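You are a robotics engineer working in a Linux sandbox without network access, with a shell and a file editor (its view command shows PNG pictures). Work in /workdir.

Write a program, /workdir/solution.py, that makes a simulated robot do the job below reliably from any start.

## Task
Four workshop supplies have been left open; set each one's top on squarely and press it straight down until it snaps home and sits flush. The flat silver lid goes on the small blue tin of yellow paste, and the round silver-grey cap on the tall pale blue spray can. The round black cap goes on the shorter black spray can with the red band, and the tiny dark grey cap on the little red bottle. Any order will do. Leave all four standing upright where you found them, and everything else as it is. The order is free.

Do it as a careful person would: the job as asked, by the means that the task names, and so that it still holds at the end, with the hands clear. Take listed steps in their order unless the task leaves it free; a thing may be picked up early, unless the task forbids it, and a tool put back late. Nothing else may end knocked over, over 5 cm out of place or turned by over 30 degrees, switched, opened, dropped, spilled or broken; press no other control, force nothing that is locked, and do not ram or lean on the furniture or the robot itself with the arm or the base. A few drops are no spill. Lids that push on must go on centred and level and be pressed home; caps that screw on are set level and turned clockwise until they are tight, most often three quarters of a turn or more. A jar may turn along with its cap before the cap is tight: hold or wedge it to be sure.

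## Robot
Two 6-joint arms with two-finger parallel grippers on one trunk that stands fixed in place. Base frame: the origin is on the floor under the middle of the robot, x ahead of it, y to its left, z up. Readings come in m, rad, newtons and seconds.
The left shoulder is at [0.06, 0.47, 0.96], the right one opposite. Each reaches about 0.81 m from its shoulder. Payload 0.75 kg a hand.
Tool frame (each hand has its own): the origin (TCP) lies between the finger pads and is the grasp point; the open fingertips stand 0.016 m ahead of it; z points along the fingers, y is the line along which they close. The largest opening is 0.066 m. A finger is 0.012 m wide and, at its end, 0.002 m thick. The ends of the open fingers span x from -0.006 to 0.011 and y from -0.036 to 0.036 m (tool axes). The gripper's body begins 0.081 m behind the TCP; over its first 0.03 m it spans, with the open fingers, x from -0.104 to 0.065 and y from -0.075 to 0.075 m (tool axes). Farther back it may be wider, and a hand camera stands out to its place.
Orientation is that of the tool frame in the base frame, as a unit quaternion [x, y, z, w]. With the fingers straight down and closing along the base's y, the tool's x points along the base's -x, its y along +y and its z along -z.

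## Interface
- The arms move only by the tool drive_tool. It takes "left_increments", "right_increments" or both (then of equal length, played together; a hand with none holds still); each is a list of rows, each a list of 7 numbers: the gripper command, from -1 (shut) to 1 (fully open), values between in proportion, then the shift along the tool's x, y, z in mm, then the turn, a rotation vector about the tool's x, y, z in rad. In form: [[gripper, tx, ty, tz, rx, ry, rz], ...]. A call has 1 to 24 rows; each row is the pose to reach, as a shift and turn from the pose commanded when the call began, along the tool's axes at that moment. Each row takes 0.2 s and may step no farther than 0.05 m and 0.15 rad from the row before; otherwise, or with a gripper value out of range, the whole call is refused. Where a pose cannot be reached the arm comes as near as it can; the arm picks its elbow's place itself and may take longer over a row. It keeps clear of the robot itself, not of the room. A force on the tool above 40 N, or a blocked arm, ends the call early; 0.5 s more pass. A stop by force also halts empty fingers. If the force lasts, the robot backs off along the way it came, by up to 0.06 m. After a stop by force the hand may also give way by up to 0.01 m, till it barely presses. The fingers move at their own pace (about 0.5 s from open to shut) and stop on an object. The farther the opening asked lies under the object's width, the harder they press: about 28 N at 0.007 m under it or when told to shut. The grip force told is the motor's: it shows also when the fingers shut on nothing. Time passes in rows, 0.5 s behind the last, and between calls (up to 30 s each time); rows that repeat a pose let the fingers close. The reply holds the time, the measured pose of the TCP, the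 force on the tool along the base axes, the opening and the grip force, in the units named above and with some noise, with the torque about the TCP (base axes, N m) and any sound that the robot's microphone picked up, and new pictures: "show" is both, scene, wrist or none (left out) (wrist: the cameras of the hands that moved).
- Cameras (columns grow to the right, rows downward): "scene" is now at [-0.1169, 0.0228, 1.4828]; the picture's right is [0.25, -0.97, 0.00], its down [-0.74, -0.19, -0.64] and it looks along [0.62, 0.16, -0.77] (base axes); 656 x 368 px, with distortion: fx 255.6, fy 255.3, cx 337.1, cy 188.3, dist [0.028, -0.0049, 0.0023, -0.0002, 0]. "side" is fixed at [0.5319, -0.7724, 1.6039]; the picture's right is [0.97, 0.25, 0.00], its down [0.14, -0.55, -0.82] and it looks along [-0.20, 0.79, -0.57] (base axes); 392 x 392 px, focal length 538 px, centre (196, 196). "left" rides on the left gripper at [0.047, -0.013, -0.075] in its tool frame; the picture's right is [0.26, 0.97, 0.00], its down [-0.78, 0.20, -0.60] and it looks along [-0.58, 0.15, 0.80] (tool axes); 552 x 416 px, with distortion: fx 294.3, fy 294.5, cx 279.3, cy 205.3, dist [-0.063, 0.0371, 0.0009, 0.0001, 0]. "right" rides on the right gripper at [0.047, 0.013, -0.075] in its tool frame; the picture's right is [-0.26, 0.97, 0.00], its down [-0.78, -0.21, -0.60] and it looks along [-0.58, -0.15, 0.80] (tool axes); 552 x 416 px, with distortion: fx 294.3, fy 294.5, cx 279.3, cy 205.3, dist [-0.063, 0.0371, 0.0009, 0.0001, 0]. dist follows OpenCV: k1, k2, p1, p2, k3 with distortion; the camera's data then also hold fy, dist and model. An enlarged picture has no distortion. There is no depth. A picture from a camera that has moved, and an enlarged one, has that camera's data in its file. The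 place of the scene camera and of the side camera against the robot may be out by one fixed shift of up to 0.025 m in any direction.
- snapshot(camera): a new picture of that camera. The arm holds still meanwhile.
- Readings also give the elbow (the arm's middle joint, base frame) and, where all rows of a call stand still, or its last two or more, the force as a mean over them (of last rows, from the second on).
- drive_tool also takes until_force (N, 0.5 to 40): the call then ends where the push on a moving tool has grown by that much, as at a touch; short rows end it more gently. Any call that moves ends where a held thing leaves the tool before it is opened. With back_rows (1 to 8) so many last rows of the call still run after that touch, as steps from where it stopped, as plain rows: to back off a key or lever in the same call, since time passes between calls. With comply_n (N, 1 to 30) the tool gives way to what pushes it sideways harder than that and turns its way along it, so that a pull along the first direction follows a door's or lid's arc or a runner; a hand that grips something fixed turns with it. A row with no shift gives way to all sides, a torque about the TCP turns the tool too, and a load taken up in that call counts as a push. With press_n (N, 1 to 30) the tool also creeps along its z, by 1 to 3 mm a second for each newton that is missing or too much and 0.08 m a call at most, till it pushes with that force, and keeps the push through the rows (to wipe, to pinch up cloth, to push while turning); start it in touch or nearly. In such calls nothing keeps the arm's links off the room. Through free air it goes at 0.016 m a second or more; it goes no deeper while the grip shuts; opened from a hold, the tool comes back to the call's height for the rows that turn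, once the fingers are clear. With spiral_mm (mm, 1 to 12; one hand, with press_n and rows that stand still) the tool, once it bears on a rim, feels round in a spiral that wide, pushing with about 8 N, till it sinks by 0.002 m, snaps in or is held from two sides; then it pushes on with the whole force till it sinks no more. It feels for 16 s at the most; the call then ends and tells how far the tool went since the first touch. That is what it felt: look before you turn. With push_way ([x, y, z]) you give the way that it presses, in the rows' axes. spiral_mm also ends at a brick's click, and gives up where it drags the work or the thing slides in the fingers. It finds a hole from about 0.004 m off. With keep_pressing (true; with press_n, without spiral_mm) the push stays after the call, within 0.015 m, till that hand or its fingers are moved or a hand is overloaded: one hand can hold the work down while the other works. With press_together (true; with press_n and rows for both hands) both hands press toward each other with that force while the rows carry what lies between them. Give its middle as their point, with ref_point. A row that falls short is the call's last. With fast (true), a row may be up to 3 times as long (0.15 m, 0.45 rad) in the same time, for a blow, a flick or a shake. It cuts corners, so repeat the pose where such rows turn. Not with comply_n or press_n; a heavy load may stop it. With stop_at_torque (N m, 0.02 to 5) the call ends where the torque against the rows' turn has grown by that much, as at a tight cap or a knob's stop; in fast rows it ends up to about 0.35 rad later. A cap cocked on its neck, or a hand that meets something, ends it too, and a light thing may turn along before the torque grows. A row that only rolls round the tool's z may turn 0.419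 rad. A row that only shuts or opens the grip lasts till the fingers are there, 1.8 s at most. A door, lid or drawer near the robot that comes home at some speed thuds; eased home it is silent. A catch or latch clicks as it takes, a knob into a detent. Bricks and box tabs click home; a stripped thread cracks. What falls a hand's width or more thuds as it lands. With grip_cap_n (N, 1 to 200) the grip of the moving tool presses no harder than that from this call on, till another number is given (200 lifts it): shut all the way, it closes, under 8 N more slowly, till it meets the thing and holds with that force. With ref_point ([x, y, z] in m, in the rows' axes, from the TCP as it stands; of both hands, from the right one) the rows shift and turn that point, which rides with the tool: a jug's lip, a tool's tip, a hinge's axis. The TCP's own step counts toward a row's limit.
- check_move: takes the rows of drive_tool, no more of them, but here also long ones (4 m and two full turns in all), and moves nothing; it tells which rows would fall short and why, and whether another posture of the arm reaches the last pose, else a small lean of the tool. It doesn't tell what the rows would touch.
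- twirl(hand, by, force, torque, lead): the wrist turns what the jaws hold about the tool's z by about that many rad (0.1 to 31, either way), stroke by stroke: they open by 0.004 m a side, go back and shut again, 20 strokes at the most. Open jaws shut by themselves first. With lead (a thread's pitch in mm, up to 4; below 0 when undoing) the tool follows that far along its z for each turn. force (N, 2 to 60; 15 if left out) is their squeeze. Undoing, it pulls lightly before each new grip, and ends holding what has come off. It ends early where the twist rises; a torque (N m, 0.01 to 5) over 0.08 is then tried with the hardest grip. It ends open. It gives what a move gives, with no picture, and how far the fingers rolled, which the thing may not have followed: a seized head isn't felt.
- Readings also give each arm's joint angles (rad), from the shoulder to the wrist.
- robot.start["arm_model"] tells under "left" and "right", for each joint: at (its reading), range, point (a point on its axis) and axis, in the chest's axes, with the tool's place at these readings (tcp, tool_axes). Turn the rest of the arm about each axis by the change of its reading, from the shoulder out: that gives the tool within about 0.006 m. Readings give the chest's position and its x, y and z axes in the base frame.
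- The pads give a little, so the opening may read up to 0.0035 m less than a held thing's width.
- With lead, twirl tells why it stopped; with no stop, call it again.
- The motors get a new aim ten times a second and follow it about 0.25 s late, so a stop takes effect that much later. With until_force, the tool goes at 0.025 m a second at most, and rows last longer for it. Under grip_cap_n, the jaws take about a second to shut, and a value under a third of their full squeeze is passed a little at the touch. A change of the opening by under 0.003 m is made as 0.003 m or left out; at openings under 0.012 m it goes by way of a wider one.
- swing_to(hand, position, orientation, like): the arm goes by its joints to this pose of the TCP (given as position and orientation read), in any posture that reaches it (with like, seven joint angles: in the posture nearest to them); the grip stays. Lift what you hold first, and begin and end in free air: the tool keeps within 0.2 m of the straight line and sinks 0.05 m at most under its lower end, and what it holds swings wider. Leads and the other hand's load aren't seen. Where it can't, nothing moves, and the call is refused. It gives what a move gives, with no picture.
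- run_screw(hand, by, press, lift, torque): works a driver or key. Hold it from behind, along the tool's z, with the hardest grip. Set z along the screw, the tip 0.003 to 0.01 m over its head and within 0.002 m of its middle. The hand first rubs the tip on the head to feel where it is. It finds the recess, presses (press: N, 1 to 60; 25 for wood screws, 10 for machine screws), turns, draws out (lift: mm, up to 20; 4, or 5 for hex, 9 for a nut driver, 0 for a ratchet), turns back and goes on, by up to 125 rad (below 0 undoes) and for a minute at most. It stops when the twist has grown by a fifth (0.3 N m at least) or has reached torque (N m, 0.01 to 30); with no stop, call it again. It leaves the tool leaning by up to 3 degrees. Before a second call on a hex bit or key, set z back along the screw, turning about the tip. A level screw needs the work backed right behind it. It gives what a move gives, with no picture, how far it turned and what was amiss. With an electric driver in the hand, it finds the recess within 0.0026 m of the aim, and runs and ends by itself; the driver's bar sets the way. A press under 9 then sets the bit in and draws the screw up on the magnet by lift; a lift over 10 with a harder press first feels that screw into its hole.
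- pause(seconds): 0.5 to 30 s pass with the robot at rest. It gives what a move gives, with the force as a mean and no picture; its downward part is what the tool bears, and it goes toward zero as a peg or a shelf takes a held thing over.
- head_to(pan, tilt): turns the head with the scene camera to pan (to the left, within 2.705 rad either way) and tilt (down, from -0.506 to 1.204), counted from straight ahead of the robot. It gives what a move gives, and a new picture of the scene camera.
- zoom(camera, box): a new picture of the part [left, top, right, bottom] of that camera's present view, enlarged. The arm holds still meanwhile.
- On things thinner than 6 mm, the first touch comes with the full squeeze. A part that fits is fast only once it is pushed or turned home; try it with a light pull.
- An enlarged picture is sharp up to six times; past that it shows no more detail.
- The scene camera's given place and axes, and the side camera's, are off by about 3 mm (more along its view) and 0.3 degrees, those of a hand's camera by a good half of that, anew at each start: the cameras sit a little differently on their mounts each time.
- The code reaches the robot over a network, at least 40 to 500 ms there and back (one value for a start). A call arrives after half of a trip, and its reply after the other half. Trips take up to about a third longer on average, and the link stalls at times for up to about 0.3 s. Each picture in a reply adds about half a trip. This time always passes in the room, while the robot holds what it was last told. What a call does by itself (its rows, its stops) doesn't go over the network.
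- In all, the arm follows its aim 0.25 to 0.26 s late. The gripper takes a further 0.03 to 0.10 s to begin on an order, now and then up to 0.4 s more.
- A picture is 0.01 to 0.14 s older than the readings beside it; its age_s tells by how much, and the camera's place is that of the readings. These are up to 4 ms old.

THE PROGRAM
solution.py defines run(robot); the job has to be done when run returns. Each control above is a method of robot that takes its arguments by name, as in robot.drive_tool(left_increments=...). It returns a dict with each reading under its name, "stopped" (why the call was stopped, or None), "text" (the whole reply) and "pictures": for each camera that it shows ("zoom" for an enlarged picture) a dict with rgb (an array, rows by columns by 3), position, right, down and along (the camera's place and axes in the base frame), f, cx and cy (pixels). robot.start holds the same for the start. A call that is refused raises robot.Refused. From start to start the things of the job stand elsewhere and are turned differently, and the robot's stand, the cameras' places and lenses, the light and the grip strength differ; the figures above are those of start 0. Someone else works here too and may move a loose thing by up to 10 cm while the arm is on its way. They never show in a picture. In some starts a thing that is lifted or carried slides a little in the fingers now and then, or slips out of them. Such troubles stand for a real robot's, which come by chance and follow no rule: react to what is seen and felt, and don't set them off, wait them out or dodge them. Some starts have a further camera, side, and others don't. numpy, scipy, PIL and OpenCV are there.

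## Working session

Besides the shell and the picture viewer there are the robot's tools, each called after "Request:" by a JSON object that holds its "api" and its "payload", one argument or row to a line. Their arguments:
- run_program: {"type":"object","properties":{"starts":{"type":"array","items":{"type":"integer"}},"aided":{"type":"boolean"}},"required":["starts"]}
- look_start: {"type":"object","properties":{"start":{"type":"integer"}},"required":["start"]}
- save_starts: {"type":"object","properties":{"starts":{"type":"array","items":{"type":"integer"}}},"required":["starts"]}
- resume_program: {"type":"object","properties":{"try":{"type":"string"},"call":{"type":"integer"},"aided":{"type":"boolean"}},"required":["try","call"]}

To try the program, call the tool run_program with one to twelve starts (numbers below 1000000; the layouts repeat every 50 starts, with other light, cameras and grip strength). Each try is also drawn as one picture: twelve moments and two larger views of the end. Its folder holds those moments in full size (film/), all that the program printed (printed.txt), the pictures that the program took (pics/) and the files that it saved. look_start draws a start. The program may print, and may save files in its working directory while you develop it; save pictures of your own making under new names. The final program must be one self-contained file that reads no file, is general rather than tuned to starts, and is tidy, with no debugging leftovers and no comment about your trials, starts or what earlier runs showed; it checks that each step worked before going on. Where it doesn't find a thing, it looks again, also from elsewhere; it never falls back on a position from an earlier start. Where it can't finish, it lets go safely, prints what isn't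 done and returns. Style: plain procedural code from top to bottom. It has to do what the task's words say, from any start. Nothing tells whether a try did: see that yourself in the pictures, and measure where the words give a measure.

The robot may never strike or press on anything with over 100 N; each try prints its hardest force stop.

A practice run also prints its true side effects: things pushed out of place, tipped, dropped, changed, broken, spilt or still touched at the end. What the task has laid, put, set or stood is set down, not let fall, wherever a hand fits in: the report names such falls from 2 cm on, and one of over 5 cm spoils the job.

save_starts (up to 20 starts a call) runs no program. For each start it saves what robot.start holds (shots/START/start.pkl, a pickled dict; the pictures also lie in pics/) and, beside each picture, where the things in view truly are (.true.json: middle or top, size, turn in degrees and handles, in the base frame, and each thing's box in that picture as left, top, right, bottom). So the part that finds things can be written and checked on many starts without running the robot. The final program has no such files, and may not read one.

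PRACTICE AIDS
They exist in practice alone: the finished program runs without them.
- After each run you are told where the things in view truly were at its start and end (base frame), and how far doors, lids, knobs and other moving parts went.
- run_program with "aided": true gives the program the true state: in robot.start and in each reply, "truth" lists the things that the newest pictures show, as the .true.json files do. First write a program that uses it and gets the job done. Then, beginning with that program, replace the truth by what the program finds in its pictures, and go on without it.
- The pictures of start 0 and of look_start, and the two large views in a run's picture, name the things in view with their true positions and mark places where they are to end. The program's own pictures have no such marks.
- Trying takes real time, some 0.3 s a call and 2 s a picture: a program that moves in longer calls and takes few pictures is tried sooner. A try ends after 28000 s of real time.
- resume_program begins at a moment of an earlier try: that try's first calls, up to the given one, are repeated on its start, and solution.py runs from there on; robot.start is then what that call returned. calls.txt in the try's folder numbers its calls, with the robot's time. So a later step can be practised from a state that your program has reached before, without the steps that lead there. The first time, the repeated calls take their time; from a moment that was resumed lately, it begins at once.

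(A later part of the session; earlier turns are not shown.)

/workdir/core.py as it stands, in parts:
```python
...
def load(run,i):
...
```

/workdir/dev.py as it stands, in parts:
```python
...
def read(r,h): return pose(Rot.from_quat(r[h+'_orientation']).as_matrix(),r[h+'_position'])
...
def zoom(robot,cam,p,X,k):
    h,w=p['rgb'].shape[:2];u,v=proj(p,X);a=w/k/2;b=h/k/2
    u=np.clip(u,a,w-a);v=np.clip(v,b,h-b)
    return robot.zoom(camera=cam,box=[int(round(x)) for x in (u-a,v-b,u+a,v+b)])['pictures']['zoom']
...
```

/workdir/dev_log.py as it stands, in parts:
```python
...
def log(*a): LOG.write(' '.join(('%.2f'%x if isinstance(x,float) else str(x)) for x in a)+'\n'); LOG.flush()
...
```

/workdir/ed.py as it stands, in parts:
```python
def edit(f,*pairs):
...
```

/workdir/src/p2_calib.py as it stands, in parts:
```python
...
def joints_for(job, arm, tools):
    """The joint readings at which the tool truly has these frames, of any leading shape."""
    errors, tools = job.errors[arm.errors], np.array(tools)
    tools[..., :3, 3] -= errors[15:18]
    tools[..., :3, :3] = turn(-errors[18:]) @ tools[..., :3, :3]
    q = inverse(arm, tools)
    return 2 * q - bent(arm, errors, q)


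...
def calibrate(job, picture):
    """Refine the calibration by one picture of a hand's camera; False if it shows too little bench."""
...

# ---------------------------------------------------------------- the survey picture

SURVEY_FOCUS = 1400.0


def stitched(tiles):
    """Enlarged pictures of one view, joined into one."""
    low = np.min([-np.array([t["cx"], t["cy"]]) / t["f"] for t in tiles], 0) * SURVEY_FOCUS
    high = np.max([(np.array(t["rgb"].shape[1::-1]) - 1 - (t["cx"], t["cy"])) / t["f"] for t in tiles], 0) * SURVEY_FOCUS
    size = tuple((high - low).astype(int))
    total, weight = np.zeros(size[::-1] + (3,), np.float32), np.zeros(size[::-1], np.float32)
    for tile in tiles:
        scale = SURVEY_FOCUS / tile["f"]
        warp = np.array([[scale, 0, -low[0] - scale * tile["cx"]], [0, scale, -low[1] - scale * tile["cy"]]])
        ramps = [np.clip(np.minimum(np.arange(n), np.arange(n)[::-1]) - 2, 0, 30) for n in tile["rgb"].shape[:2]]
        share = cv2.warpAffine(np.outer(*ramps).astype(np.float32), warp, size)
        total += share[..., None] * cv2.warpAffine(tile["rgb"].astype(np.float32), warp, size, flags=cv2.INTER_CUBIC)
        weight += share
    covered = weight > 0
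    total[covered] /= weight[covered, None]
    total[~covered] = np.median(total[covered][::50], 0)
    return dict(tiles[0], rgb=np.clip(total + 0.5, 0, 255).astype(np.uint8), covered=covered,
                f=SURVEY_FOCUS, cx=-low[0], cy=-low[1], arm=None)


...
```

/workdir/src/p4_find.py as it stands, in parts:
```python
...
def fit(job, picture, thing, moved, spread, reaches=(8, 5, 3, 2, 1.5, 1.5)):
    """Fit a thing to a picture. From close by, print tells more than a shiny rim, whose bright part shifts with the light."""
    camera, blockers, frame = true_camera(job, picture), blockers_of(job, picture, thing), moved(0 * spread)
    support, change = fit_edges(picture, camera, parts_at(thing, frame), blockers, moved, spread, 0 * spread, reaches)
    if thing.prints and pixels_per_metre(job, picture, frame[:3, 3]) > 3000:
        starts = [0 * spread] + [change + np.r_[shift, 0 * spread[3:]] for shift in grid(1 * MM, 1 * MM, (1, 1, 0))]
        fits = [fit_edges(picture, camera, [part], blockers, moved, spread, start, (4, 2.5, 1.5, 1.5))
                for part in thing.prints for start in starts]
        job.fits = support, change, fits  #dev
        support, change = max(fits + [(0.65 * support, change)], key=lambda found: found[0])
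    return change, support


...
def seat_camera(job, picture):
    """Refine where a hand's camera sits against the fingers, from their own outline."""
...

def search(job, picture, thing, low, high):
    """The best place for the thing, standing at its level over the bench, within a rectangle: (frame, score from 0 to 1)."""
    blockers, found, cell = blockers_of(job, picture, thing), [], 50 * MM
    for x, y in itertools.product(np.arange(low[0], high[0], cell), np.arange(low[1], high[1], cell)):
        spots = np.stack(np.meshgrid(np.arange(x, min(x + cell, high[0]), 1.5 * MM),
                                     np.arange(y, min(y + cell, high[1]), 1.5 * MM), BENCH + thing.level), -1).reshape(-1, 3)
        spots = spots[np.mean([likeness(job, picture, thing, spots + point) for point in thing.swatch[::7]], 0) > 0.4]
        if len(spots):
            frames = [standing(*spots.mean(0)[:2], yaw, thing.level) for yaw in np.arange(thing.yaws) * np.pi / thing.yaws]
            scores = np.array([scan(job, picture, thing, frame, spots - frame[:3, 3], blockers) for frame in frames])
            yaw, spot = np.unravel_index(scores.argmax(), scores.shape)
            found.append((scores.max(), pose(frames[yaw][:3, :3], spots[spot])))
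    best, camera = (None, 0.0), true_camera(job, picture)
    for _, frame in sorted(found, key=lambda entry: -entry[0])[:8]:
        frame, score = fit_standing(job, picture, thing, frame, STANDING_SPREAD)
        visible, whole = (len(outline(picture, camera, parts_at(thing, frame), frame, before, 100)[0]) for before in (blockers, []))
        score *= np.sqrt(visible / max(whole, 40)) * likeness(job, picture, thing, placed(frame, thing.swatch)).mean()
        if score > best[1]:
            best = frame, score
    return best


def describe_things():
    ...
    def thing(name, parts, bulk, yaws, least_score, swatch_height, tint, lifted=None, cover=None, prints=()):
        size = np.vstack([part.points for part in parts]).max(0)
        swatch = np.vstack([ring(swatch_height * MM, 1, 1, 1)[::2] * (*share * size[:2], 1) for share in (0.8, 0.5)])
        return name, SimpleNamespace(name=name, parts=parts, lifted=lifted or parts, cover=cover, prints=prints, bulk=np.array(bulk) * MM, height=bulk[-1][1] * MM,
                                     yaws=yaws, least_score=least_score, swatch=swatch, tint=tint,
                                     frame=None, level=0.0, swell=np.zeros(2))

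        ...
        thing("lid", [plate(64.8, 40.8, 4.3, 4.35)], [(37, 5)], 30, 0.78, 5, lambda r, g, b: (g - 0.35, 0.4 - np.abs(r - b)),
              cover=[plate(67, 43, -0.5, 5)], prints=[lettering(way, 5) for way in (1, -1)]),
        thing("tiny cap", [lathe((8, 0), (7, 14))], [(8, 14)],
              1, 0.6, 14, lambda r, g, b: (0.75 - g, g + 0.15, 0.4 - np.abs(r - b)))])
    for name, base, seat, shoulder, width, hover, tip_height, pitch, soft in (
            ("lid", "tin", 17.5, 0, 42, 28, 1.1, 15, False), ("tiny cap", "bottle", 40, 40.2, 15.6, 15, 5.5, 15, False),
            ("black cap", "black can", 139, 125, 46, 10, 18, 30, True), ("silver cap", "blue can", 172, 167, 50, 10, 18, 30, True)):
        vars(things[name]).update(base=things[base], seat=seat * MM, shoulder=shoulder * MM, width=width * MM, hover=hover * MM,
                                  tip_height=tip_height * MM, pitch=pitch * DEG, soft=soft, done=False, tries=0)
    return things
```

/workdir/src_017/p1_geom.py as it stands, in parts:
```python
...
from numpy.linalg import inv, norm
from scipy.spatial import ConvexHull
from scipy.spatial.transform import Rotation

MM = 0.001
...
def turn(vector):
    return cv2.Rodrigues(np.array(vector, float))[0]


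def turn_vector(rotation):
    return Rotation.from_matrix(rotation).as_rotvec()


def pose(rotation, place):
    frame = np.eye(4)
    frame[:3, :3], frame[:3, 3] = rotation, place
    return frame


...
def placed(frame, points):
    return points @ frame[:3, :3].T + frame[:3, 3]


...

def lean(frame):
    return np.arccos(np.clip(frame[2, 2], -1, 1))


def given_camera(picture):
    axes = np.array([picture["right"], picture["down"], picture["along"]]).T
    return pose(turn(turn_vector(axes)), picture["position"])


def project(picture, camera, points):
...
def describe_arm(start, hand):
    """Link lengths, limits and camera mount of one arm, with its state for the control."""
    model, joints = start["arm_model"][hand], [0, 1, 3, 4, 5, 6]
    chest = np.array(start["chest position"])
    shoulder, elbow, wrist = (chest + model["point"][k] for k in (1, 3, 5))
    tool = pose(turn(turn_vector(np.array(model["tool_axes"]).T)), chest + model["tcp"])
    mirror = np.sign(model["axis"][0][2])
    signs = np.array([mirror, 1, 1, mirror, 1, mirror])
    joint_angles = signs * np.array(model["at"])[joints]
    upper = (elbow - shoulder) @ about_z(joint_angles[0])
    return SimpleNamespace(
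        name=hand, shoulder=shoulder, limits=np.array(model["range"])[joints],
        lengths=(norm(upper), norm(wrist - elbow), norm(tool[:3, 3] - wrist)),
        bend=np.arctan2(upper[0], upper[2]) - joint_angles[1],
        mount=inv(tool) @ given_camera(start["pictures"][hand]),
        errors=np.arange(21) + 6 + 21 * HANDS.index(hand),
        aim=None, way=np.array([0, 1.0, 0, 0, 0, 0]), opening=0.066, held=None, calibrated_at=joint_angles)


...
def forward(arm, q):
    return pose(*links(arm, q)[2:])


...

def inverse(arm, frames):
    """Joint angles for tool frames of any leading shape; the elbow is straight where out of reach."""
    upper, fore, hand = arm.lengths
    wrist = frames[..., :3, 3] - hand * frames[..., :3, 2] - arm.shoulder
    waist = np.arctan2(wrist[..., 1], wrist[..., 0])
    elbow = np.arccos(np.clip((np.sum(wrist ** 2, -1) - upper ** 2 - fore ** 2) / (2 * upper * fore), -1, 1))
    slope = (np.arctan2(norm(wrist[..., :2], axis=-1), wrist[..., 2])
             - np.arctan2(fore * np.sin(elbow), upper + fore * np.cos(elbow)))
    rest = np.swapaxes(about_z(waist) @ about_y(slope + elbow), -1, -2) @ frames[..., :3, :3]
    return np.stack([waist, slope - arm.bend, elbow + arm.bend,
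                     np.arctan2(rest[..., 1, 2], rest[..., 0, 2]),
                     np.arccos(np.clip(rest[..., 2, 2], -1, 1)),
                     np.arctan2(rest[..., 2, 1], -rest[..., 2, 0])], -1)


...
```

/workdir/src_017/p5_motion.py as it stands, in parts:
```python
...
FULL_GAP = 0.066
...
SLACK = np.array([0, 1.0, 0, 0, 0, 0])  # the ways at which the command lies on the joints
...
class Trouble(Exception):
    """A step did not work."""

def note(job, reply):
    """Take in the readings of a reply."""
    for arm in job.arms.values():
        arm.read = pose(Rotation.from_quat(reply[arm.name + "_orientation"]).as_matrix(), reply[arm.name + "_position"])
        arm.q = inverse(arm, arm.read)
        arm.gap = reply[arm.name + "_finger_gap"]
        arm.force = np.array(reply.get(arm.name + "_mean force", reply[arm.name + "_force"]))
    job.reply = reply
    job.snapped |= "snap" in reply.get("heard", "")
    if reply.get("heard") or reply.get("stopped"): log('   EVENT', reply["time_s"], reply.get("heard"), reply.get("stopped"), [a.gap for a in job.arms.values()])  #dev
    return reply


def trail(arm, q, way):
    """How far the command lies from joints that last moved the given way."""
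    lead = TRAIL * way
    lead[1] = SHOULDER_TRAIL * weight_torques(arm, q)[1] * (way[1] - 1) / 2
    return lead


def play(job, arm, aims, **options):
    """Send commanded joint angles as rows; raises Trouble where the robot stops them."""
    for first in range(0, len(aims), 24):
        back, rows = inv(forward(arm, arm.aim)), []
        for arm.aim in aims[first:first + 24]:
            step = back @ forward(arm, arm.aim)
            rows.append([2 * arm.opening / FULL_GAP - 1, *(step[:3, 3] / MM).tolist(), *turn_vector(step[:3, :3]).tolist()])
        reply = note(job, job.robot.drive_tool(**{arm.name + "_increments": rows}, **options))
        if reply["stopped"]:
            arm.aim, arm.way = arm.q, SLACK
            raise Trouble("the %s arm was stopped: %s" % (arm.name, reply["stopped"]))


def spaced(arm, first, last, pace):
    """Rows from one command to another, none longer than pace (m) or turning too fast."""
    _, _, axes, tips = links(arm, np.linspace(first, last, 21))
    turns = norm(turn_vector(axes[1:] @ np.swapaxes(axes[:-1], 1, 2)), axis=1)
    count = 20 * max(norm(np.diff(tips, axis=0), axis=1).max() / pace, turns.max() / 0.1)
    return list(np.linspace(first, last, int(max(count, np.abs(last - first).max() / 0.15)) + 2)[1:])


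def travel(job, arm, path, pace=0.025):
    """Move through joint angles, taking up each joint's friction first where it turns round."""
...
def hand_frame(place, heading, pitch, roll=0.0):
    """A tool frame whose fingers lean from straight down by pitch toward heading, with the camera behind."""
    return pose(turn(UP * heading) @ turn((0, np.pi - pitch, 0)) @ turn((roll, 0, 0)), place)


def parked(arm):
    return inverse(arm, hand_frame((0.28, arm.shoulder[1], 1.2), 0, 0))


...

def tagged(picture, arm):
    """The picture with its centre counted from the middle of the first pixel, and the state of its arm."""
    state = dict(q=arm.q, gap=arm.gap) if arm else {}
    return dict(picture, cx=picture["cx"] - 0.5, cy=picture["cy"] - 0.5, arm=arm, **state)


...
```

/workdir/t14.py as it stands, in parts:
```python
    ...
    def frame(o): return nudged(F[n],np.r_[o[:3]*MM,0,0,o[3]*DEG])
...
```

```bash
cd /workdir && ls runs | tail -20; ls runs/017_start4* | head -50; cat runs/017_start4*/log.txt | cut -c1-220 | head -90
```

```text
013_start0
014_start0
015_start0
015_start6
016_start1
016_start2
016_start5
016_start6
017_start10
017_start11
017_start17
017_start20
017_start22
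017_start24
017_start3
017_start4
017_start55
017_start7
017_start8
017_start9
calls.txt
d001.jpg
d001.pkl
d002.jpg
d002.pkl
d003.jpg
d003.pkl
d004.jpg
d004.pkl
d005.jpg
d005.pkl
d006.jpg
d006.pkl
d007.jpg
d007.pkl
d008.jpg
d008.pkl
d009.jpg
d009.pkl
d010.jpg
d010.pkl
d011.jpg
d011.pkl
d012.jpg
d012.pkl
d013.jpg
d013.pkl
d014.jpg
d014.pkl
d015.jpg
d015.pkl
d016.jpg
d016.pkl
d017.jpg
d017.pkl
d018.jpg
d018.pkl
d019.jpg
d019.pkl
d020.jpg
d020.pkl
d021.jpg
d021.pkl
d022.jpg
d022.pkl
d023.jpg
d023.pkl
d024.jpg
d024.pkl
d025.jpg
  seat [-0.   0.  -0.3] 0.91 True
  seat [-0.  -0.2  0.1] 0.94 True
  seat [ 0.  -0.1  0. ] 0.94 True
  seat [ 0.  -0.1 -0.1] 0.92 True
  seat [ 0.2 -0.2 -0.3] 0.87 True
  seat [-0.   0.2 -0.1] 0.78 True
  seat [-0.2  0.2  0. ] 0.92 True
  seat [-0.1  0.1 -0.1] 0.84 True
  seat [-0.1  0.1 -0.2] 0.84 True
  seat [-0.   0.1 -0. ] 0.85 True
FOUND 1 blue ca/None:0.66 black c/None:0.55 tin/None:0.97 bottle/None:0.64 silver /None:0.81 black c/None:0.86 lid/None:0.96 tiny ca/None:0.86
== lid set right pitch 15 off 0 head 270 cost 0.0 t 72
 route 0.46
 look 2 1 0.75 [-0.2 -0.4 -0.6  0.1  0.  -0.2] [ 452.8 -158.7  899.2] lid:[ 450 -161  902] t0 y-90.0
 look 3 1 0.77 [-0.1  0.   0.1 -0.  -0.   0. ] [ 452.7 -158.6  899.3] lid:[ 450 -161  902] t0 y-90.0
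 look 4 1 0.77 [-0.1 -0.2  0.1 -0.   0.  -0. ] [ 452.5 -158.7  899.5] lid:[ 450 -161  902] t0 y-90.0
 off [-0.2 -0.4 -0.1 -0.3  0.2 -0. ] F [4.1 4.4 1.8]
 held 5 1 0.94 0.94 slip [-0.5  0.5 -0.5 -0.2  0.   0.2] base REL [-122.1   50.2   -0.    -0.3   -0.    76.5] sw [0.1 0. ] gap 40.8 lid:[ 449 -161  903] t0 y-90.0 tin:[ 571 -213  908] t0 y13.0
 held 6 1 0.94 0.94 slip [ 0.   0.  -0.   0.1  0.  -0. ] base REL [-121.7   51.3   25.2   -0.8   -0.6   76.7] sw [ 0. -0.] gap 40.8 lid:[ 449 -160  929] t1 y-90.0 tin:[ 571 -213  908] t0 y13.0
 route 0.19
 held 7 1 0.91 0.91 slip [ 0.7 -0.2 -1.7  0.2  0.8 -0.1] base 0.98 [-0.1 -0.3 -0.   0.  -0.  -0.1] REL [-0.5  0.3 50.9  1.3  0.8  0.4] sw [0.2 0. ] gap 40.8 lid:[ 571 -213  953] t1 y14.0 tin:[ 571 -213  908] t0 y13.0
 held 8 1 0.91 0.91 slip [ 0.1  0.  -0.2  0.   0.1  0. ] base 0.98 [-0.1  0.1  0.  -0.   0.   0. ] REL [ 0.4 -0.4 44.6  0.5  0.2 -0.4] sw [0. 0.] gap 40.8 lid:[ 572 -214  946] t0 y13.0 tin:[ 571 -213  908] t0 y13.0
   EVENT 159.00 None stopped in row 4 (right hand): the held thing left the tool; the commanded pose is now the measured one [0.066, 0.0]
TROUBLE the right arm was stopped: stopped in row 4 (right hand): the held thing left the tool; the commanded pose is now the measured one 159.00 [0.066, 0.0]
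FOUND 9 lid^/10:0.89 blue ca/10:0.69 black c/10:0.57 bottle/10:0.66 silver /10:0.82 black c/10:0.85 tiny ca/10:0.86
== lid push right pitch 15 off 0 head 25 cost 0.0 t 178
 look 10 1 0.75 [ 0.2  0.5 -0.4 -0.  -0.  -0.4] [ 575.3 -208.9  918.2] lid:[ 571 -213  921] t0 y13.0
   step [ 0.2  0.2 25.5 -0.9  0.1 11.6] F [19.3 10.3  3.2] lead [  1.1 -25.6  19.8  -6.3 -16.1   4.5] gap 0.0
   step [-0.5 -0.2 22.3 -0.7  0.2 11.6] F [21.3 10.4  3.6] lead [  1.7 -26.8  16.6  -7.5 -15.3   5.1] gap 0.0
   step [-0.4 -0.1 22.5 -0.8  0.1 11.6] F [ 7.   3.5 -0.8] lead [  1.3 -25.3  19.7  -6.8 -21.6   4.6] gap 0.0
   step [ 0.9 -0.6 19.5 -1.3  0.3 11.6] F [21.   9.9  2.5] lead [  0.7 -24.2  12.   -0.4 -11.3   2.7] gap 0.0
   step [-0.8  2.1 18.3 -1.  -0.5 11.4] F [12.5  8.6 -1.4] lead [  0.4 -22.3   9.2  -5.6  -7.8   1.1] gap 0.0
   step [ 0.6 -0.8 18.1 -1.4  0.2 11.6] F [18.2 10.2  4.5] lead [  0.6 -21.6  11.9  -6.9 -10.9   2.3] gap 0.0
   step [ 1.2 -0.5 18.1 -0.6  0.5 11.4] F [-19.2 -10.    2.4] lead [ 1.2 25.9  2.1  0.6 -1.5  1.4] gap 0.0
   step [ 1.3 -0.4 18.1 -0.5  0.5 11.4] F [-3.6 -2.1  7.8] lead [ 1.3 25.9  6.5  4.2 -1.8  1.7] gap 0.0
   step [ 1.1 -0.3 18.  -0.1  0.2 11.4] F [ 2.2  0.2 10.8] lead [ 4.8 24.9 12.6 -2.1 -4.4  5. ] gap 0.0
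   step [ 0.9 -0.2 18.  -0.1  0.1 11.3] F [-7.5 -5.3  6.7] lead [ 4.4 27.9 11.4  2.1  0.1  2.6] gap 0.0
   step [ 0.6 -0.2 17.8  0.1  0.1 11.1] F [10.6  3.6 14.9] lead [ 4.3 29.3 12.7  4.9  1.1  0.6] gap 0.0
   step [ 0.3 -0.2 17.9  0.4  0.2 11.3] F [-9.9 -7.2  8.2] lead [ 5.5 27.3 22.1  2.9 -7.4  3.4] gap 0.0
   step [ 0.3 -0.2 17.8  0.4  0.2 11.3] F [-1.8 -2.7 11.5] lead [ 5.5 29.9 21.8  2.9 -7.1  3.4] gap 0.0
   step [ 0.4 -0.1 17.7  0.3  0.2 11.3] F [ 6.5  1.7 15.8] lead [ 5.2 34.  18.6  3.6 -3.4  2.9] gap 0.0
   EVENT 216.20 snap None [0.066, 0.0]
   step [ 0.5 -0.4 16.8  0.4  0.3 11.3] F [ 6.7  1.6 17.4] lead [ 5.3 33.9 20.7  5.  -5.3  2.7] gap 0.0
 pushed 11 True lid:[ 571 -212  920] t0 y13.0 tin:[ 571 -212  908] t0 y13.0
FOUND 12 lid^/10:0.90 blue ca/10:0.68 black c/10:0.57 bottle/10:0.66 silver /10:0.82 black c/10:0.86 tiny ca/10:0.86
== tiny cap set left pitch 15 off 0 head 325 cost 0.0 t 233
 route 0.43
 look 13 1 0.87 [ 0. -0. -0.  0. -0.  0.] [452.  192.1 900. ] tiny cap:[450 189 907] t0 y-90.0
 look 14 1 0.79 [-0.1  0.2  0.1 -0.   0.   0. ] [451.9 192.3 900.2] tiny cap:[450 189 907] t0 y-90.0
 look 15 1 0.75 [ 0.1 -0.3 -0.2  0.  -0.  -0. ] [452.  192.1 900. ] tiny cap:[450 189 907] t0 y-90.0
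 off [ 2.7 -2.2  2.3 -0.5 -0.3  0.1] F [-14.6   9.3  -1.7]
 held 16 1 0.84 0.84 slip [ 0.1 -0.2 -0.5  0.5  0.1 -0.2] base REL [-18.6 -80.    0.4   0.4   0.4   0. ] sw [ 0.1 -0.1] gap 15.3 tiny cap:[450 189 907] t1 y-90.0 bottle:[468 269 925] t0 y62.0
 held 17 1 0.85 0.85 slip [-0.1 -0.1  0.1  0.3 -0.3 -0.1] base REL [-19.8 -78.8  18.9   0.8   0.5   0. ] sw [-0. -0.] gap 15.3 tiny cap:[449 190 926] t1 y-90.0 bottle:[468 269 925] t0 y62.0
 route 0.16
 held 18 1 0.71 0.74 slip [ 0.6  0.   1.6 -0.2  0.1  0.1] base 0.80 [-0.8 -0.1 -0.1 -0.  -0.   6.4] REL [ 0.7  2.  72.8 -0.4 -0.3  0. ] sw [-0.1 -0.1] gap 15.3 tiny cap:[469 270 980] t1 y-87.0 bottle:[468 269 925] t0 y62
 held 19 1 0.74 0.74 slip [-0.1 -0.   0.2 -0.1 -0.1  0. ] base 0.82 [ 0.   0.  -0.2 -0.  -0.   1.6] REL [ 1.6  0.2 66.4  0.2 -0.3  0. ] sw [-0.  0.] gap 15.3 tiny cap:[470 269 973] t1 y-80.0 bottle:[468 269 925] t0 y62.0
 held 20 1 0.75 0.75 slip [-0.1  0.1  0.1 -0.2 -0.1  0. ] base 0.75 [-0.2 -0.1  0.3  0.   0.   0.1] REL [-0.1 -0.1 55.  -0.4 -0.4  0. ] sw [-0.   0.1] gap 15.3 tiny cap:[468 268 962] t1 y-79.0 bottle:[468 269 925] t0 y62
 held 21 1 0.79 0.79 slip [ 0.1  0.  -0.1 -0.2  0.1 -0. ] base 0.86 [-0.   0.2 -0.  -0.   0.  -0. ] REL [-0.3 -0.6 47.4  0.7  0.1  0. ] sw [0. 0.] gap 15.3 tiny cap:[468 268 954] t0 y-79.0 bottle:[468 269 925] t0 y62.0
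 held 22 1 0.78 0.78 slip [-0.   0.   0.  -0.1  0.  -0. ] base 0.86 [-0.  -0.1  0.  -0.  -0.   0. ] REL [-0.1 -0.4 47.1  0.6  0.1  0. ] sw [-0.  0.] gap 14.6 tiny cap:[468 269 954] t0 y-79.0 bottle:[468 269 925] t0 y62.0
   step [-0.1 -0.4 47.1  0.6  0.1  0. ] F [ 0.5 -1.2  2.1] lead [-0.3  0.1 -5.1 10.2  3.9 -4.8] gap 14.6
   step [-0.9  0.7 47.   1.  -0.3  0. ] F [-16.    6.3  -4.8] lead [-0.8  1.2 -1.2  8.6 -6.9 -6.2] gap 14.6
   step [ 0.8 -0.1 45.7  0.4  0.   0. ] F [ 4.5 -1.7  5.8] lead [-0.4  1.1  9.2  6.9 -9.5  0.3] gap 14.6
   step [ 0.3  0.3 43.3  0.3  0.1  0. ] F [ 3.8 -1.8  6.5] lead [-0.3  2.2  3.9  6.  -1.4  2.4] gap 14.6
   step [ 0.2  0.5 41.8  0.3  0.1  0. ] F [ 5.6 -2.   6.1] lead [-0.8  1.1  5.4  3.9 -3.3  1.9] gap 14.6
   step [ 0.6 -0.2 41.3  0.2  0.2  0. ] F [ 7.2 -3.2 10.1] lead [-0.4  0.4 10.1  2.2 -7.1  1.6] gap 14.6
   step [ 1.  -0.6 41.1  0.   0.5  0. ] F [ 9.3 -2.9 10.5] lead [-1.5  1.5 12.2  5.7 -4.6 -1. ] gap 14.6
   EVENT 325.90 snap None [0.0146, 0.0]
   step [ 0.6 -0.5 40.2 -0.2  0.5  0. ] F [12.2 -5.7 14.6] lead [-0.9  4.5  8.4  4.4  4.3  0. ] gap 14.6
 end 23 True tiny cap:[469 268 947] t0 y-78.0 bottle:[469 268 925] t0 y62.0
FOUND 24 lid^/10:0.90 tiny ca^/10:0.84 blue ca/10:0.68 black c/10:0.57 silver /10:0.81 black c/10:0.85
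== black cap set left pitch 48 off 0 head 30 cost 0.3 t 346
 route 0.51
 look 25 1 0.79 [-0.3 -0.3  0.1 -0.   0.1 -0. ] [452.1  81.9 900.4] black cap:[450  79 919] t0 y-90.0
 look 26 1 0.82 [-0.3 -0.2 -0.   0.  -0.  -0. ] [451.7  81.8 900.3] black cap:[450  79 919] t0 y-90.0
 look 27 1 0.82 [ 0.5  0.1 -0.3  0.1 -0.1 -0. ] [452.2  81.8 900. ] black cap:[450  79 919] t0 y-90.0
 off [ 0.7 -0.4  2.1  0.6 -0.5 -0.5] F [-8.  13.5 -0.1]
 held 28 1 0.86 0.86 slip [ 0.2 -0.5 -0.5  0.3 -0.1 -0.4] base REL [-88.6  61.3   0.4  -0.3   0.4   0. ] sw [-2.4  0.4] gap 44.5 black cap:[451  78 919] t0 y-90.0 black can:[538  15 972] t0 y-152.0
 held 29 1 0.88 0.88 slip [ 0.1  0.1 -0.   0.   0.   0.1] base REL [-89.1  62.5  22.2  -0.5   0.5   0. ] sw [-2.6  0.8] gap 44.5 black cap:[450  79 941] t1 y-90.0 black can:[538  15 972] t0 y-152.0
 route 0.34
 held 30 1 0.83 0.83 slip [ 0.1  0.  -0.1  0.  -0.   0. ] base 0.57 [ 0.6  0.7 -0.1  0.   0.   0. ] REL [ -4.2   0.2 182.    0.    0.3   0. ] sw [-2.6  0.6] gap 44.5 black cap:[ 535   14 1102] t0 y-165.0 black can:[538  
 held 31 1 0.80 0.80 slip [-0.2 -0.   0.   0.1  0.2  0.1] base 0.75 [ 1.2  0.5 -0.2 -0.   0.   0. ] REL [ -1.5  -0.8 169.9   0.4   0.5   0. ] sw [-0.1  0.1] gap 45.6 black cap:[ 538   13 1089] t1 y-165.0 black can:[538  
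 held 32 1 0.84 0.84 slip [-0.  -0.   0.   0.1 -0.   0. ] base 0.72 [-0.4 -0.2  0.  -0.   0.   0. ] REL [ -0.6  -0.9 156.9  -0.9   0.    0. ] sw [-0.1  0.2] gap 45.6 black cap:[ 538   13 1076] t1 y-165.0 black can:[538  
 held 33 1 0.82 0.82 slip [ 0.4  0.1 -0.4 -0.1  1.3  0.1] base 0.86 [ 0.5 -0.3 -0.2  0.  -0.  -0. ] REL [ -1.1   0.9 145.8   0.8  -0.6   0. ] sw [-0.1  0.3] gap 45.6 black cap:[ 539   14 1065] t1 y-165.0 black can:[538  
 held 34 1 0.78 0.78 slip [ 0.2 -0.1 -0.5  0.1 -0.   0.1] base 0.83 [-0.4 -0.3 -0.1  0.  -0.  -0. ] REL [ -1.    1.9 147.2   0.6  -0.6   0. ] sw [-0.7 -0.1] gap 45.2 black cap:[ 539   14 1066] t1 y-165.0 black can:[538  
   step [  0.1   0.  145.1  -0.1   0.5   0. ] F [ 21.4 -20.    6.7] lead [ -0.2 -41.2   6.2  -3.1  -1.7   0.4] gap 45.2
   step [ -0.1   0.2 144.6  -0.    0.4   0. ] F [ 21.3 -19.    5. ] lead [ -0.5 -40.8   8.   -1.8  -2.4  -0.4] gap 45.2
   step [ -0.3   0.2 144.7  -0.    0.4   0. ] F [ 16.5 -14.2   4.6] lead [ -0.3 -40.2  13.1  -2.1  -9.6   0. ] gap 45.2
   step [ -0.2  -0.3 145.3  -0.1   0.6   0. ] F [ 17.6 -16.7   6.1] lead [ -0.  -39.8  19.   -1.2 -14.9   0.9] gap 45.2
   step [ -0.3  -0.5 144.2  -0.2   0.8   0. ] F [ 17.8 -16.3   8.3] lead [ -0.1 -38.   16.3   1.2 -11.7  -0.9] gap 45.2
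   step [ -0.4  -0.4 144.2  -0.2   0.8   0. ] F [ 16.3 -14.9   6.9] lead [ -0.2 -37.4  20.4   1.3 -16.6  -1. ] gap 45.2
```

```bash
cd /workdir && cat > e1.py <<'EOF'
from ed import edit
edit('p1_geom.py',
 ("from scipy.spatial import ConvexHull\n","from scipy.sparse.csgraph import dijkstra\nfrom scipy.spatial import ConvexHull\n"),
 ('''def inverse(arm, frames):
    """Joint angles for tool frames of any leading shape; the elbow is straight where out of reach."""''',
  '''def inverse(arm, frames, least_bend=0.0):
    """Joint angles for tool frames of any leading shape; out of reach, the elbow keeps its least bend."""'''),
 ("(2 * upper * fore), -1, 1))","(2 * upper * fore), -1, np.cos(least_bend)))"),
 ("opening=0.066, held=None, calibrated_at=joint_angles)","opening=0.066, held=None, ready=False, calibrated_at=joint_angles)"),
 ('''def lean(frame):
    return np.arccos(np.clip(frame[2, 2], -1, 1))
''','''def hinged(angle, y):
    """The turn about a line that runs along x at this y."""
    return pose(turn((angle, 0, 0)), (0, y, 0)) @ pose(np.eye(3), (0, -y, 0))
'''))
edit('p2_calib.py',
 ("    q = inverse(arm, tools)\n","    q = inverse(arm, tools, 0.15)\n"),
 (("SURVEY_FOCUS = 1400.0","def stitched"),""),
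 ('''    low = np.min([-np.array([t["cx"], t["cy"]]) / t["f"] for t in tiles], 0) * SURVEY_FOCUS''',
  '''    focus = tiles[0]["f"]
    low = np.min([-np.array([t["cx"], t["cy"]]) / t["f"] for t in tiles], 0) * focus'''),
 ("* SURVEY_FOCUS","* focus"),("scale = SURVEY_FOCUS /","scale = focus /"),
 ('''covered=covered,
                f=SURVEY_FOCUS, cx=-low[0], cy=-low[1], arm=None)''','''covered=covered, cx=-low[0], cy=-low[1])'''),
 ("# ---------------------------------------------------------------- the survey picture\n\n","# ---------------------------------------------------------------- the survey picture\n\n"))
edit('p3_shapes.py',("(0.65 * support, change)","(0.75 * support, change)")) if '0.65 * support' in open('src/p3_shapes.py').read() else edit('p4_find.py',("(0.65 * support, change)","(0.75 * support, change)"))
edit('p4_find.py',
 ('''def search(job, picture, thing, low, high):
    """The best place for the thing, standing at its level over the bench, within a rectangle: (frame, score from 0 to 1)."""''',
  '''def search(job, picture, thing, low, high, level):
    """The best place for the thing, standing at a level over the bench, within a rectangle: (frame, score from 0 to 1)."""'''),
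 ("BENCH + thing.level), -1)","BENCH + level), -1)"),("thing.yaws, thing.level) for","thing.yaws, level) for"),
 ("frame=None, level=0.0, swell=np.zeros(2))","frame=None, level=0.0, swell=np.zeros(2), seen=False, searches=0, doubted=None, carried=False)"),
 ("soft=soft, done=False, tries=0)","soft=soft, done=False, pushed=False, tries=0)"))
edit('p5_motion.py',
 (("def note(job","def trail"),'''def listen(job, reply):
    """A snap means that the top in work has gone home."""
    if job.top and "snap" in (reply.get("heard") or ""):
        job.top.done = True
    if reply.get("heard") or reply.get("stopped"): log('   EVENT', reply.get("time_s"), reply.get("heard"), reply.get("stopped"))  #dev
    return reply


def note(job, reply):
    """Take in the readings of a reply."""
    for arm in job.arms.values():
        arm.read = pose(Rotation.from_quat(reply[arm.name + "_orientation"]).as_matrix(), reply[arm.name + "_position"])
        arm.q = inverse(arm, arm.read)
        arm.gap = reply[arm.name + "_finger_gap"]
        arm.force = np.array(reply.get(arm.name + "_mean force", reply[arm.name + "_force"]))
    job.reply = reply  #dev
    return listen(job, reply)


'''),
 (("def play(job","def spaced"),'''def play(job, arm, aims, **options):
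    """Send commanded joint angles as rows; returns the last reply, or raises Trouble where the robot stops them."""
    for first in range(0, len(aims), 24):
        batch = aims[first:first + 24]
        steps = inv(forward(arm, arm.aim)) @ np.array([forward(arm, aim) for aim in batch])
        rows = np.c_[np.full(len(batch), 2 * arm.opening / FULL_GAP - 1), steps[:, :3, 3] / MM, turn_vector(steps[:, :3, :3])]
        reply = note(job, job.robot.drive_tool(**{arm.name + "_increments": rows.tolist()}, **options))
        arm.aim = batch[-1]
        if reply["stopped"]:
            arm.aim, arm.way = arm.q, SLACK
            raise Trouble("the %s arm was stopped: %s" % (arm.name, reply["stopped"]))
    return reply


'''),
 (("def tagged(",None),'''SURVEY_FOCUS = 1400.0  # px
# Places, headings, pitches and rolls from which the left hand looks at the bench, well above the cans.
VIEWS = ((0.40, 0.36, 1.17, -0.9, -0.1, 0.0), (0.48, 0.42, 1.17, -0.1, 0.1, 0.4), (0.32, 0.38, 1.16, -0.2, -0.1, -0.4),
         (0.46, 0.30, 1.18, -1.5, 0.6, 0.0), (0.36, 0.10, 1.18, -0.3, 0.5, 0.0))


def tagged(picture, arm):
    """The picture with its centre counted from the middle of the first pixel, and the state of its arm."""
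    state = dict(q=arm.q, read=arm.read, gap=arm.gap) if arm else {}
    return dict(picture, cx=picture["cx"] - 0.5, cy=picture["cy"] - 0.5, arm=arm, **state)


def enlarged(job, picture, middle, factor):
    size = np.array(picture["rgb"].shape[1::-1])
    half = size / factor / 2
    middle = np.clip(middle, half, size - half)
    box = np.round(np.r_[middle - half, middle + half]).astype(int).tolist()
    camera = picture["arm"].name if picture["arm"] else "scene"
    return tagged(listen(job, job.robot.zoom(camera=camera, box=box))["pictures"]["zoom"], picture["arm"])


def take_survey(job):
    """One sharp picture of the whole work area from the head."""
    picture = tagged(note(job, job.robot.head_to(pan=0.0, tilt=0.75))["pictures"]["scene"], None)
    camera = given_camera(picture)
    return stitched([enlarged(job, picture, project(picture, camera, placed(camera, np.array([u, v, 1]))), SURVEY_FOCUS / picture["f"])
                     for v in (0.09, -0.16) for u in (-0.66, -0.22, 0.22, 0.66)])


def hand_picture(job, arm):
    """A new picture from a hand's camera, which also refines the calibration."""
    picture = tagged(play(job, arm, [arm.aim], show="wrist")["pictures"][arm.name], arm)
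    picture["calibrated"] = calibrate(job, picture)
    return picture


def viewpoints(arm):
    side = np.sign(arm.shoulder[1])
    return [inverse(arm, hand_frame((x, side * y, z), side * heading, pitch, side * roll)) for x, y, z, heading, pitch, roll in VIEWS]


def calibrate_arm(job, arm):
    """Show the bench to a hand's camera in several postures; the arm is ready for work if it is recognised."""
    good = 0
    for q in viewpoints(arm):
        travel(job, arm, [q])
        picture = hand_picture(job, arm)
        seat_camera(job, picture)
        good += picture["calibrated"]
    log('  calibrated', good)  #dev
    travel(job, arm, [parked(arm)])
    arm.ready = good >= 2
'''))
EOF
python e1.py && grep -n "lean(" src/*.py; grep -h "FOUND" runs/017*/log.txt | tr ' ' '\n' | grep '\^' | sort | awk -F: '{a[$1]=a[$1]" "$2} END{for(k in a) print k,a[k]}' | cut -c1-300; sed -n '/the survey picture$/,/def stitched/p' src/p2_calib.py; python - <<'EOF'
import pickle
r=pickle.load(open('/workdir/runs/017_start4/d001.pkl','rb')) if False else None
EOF
```

```text
^/110  0.15!
ca^/10  0.77 0.78 0.80 0.81 0.82 0.83 0.83 0.83 0.83 0.83 0.84 0.84 0.84 0.84 0.84 0.84 0.84 0.84 0.84 0.85 0.85 0.85 0.85 0.85 0.85 0.86 0.86 0.86 0.86 0.86 0.87 0.87 0.87 0.90 0.90 0.90 0.90 0.90 0.91
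^/10  0.00! 0.71 0.72 0.73 0.75 0.78 0.79 0.80 0.80 0.81 0.84 0.85 0.85
lid^/10  0.00! 0.00! 0.00! 0.00! 0.00! 0.00! 0.00! 0.00! 0.00! 0.00! 0.00! 0.00! 0.00! 0.82 0.82 0.83 0.83 0.85 0.85 0.85 0.86 0.88 0.88 0.89 0.89 0.89 0.90 0.90 0.90 0.90 0.90 0.90 0.91 0.91 0.91 0.91 0.91 0.91 0.91 0.92 0.92 0.92 0.92 0.92 0.92 0.92 0.92 0.92 0.92 0.92 0.92 0.92 0.93 0.93 0.93 0.9
c^/10  0.65 0.65 0.65 0.65 0.66 0.70 0.71 0.73 0.73 0.74 0.74 0.74 0.75 0.75 0.76 0.76 0.76 0.76 0.77 0.77 0.77 0.77 0.77 0.80 0.80 0.80 0.80
# ---------------------------------------------------------------- the survey picture

def stitched(tiles):Traceback (most recent call last):
  File "/workdir/e1.py", line 27, in <module>
    edit('p4_find.py',
    ~~~~^^^^^^^^^^^^^^
     ('''def search(job, picture, thing, low, high):
     ^^^^^^^^^^^^^^^^^^^^^^^^^^^^^^^^^^^^^^^^^^^^^^^
    ...<4 lines>...
     ("frame=None, level=0.0, swell=np.zeros(2))","frame=None, level=0.0, swell=np.zeros(2), seen=False, searches=0, doubted=None, carried=False)"),
     ^^^^^^^^^^^^^^^^^^^^^^^^^^^^^^^^^^^^^^^^^^^^^^^^^^^^^^^^^^^^^^^^^^^^^^^^^^^^^^^^^^^^^^^^^^^^^^^^^^^^^^^^^^^^^^^^^^^^^^^^^^^^^^^^^^^^^^^^^^^^^^^
     ("soft=soft, done=False, tries=0)","soft=soft, done=False, pushed=False, tries=0)"))
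     ^^^^^^^^^^^^^^^^^^^^^^^^^^^^^^^^^^^^^^^^^^^^^^^^^^^^^^^^^^^^^^^^^^^^^^^^^^^^^^^^^^^^
  File "/workdir/ed.py", line 8, in edit
    assert a in s,(f,a); s=s.replace(a,b)
           ^^^^^^
AssertionError: ('/workdir/src/p4_find.py', 'thing.yaws, thing.level) for')
```

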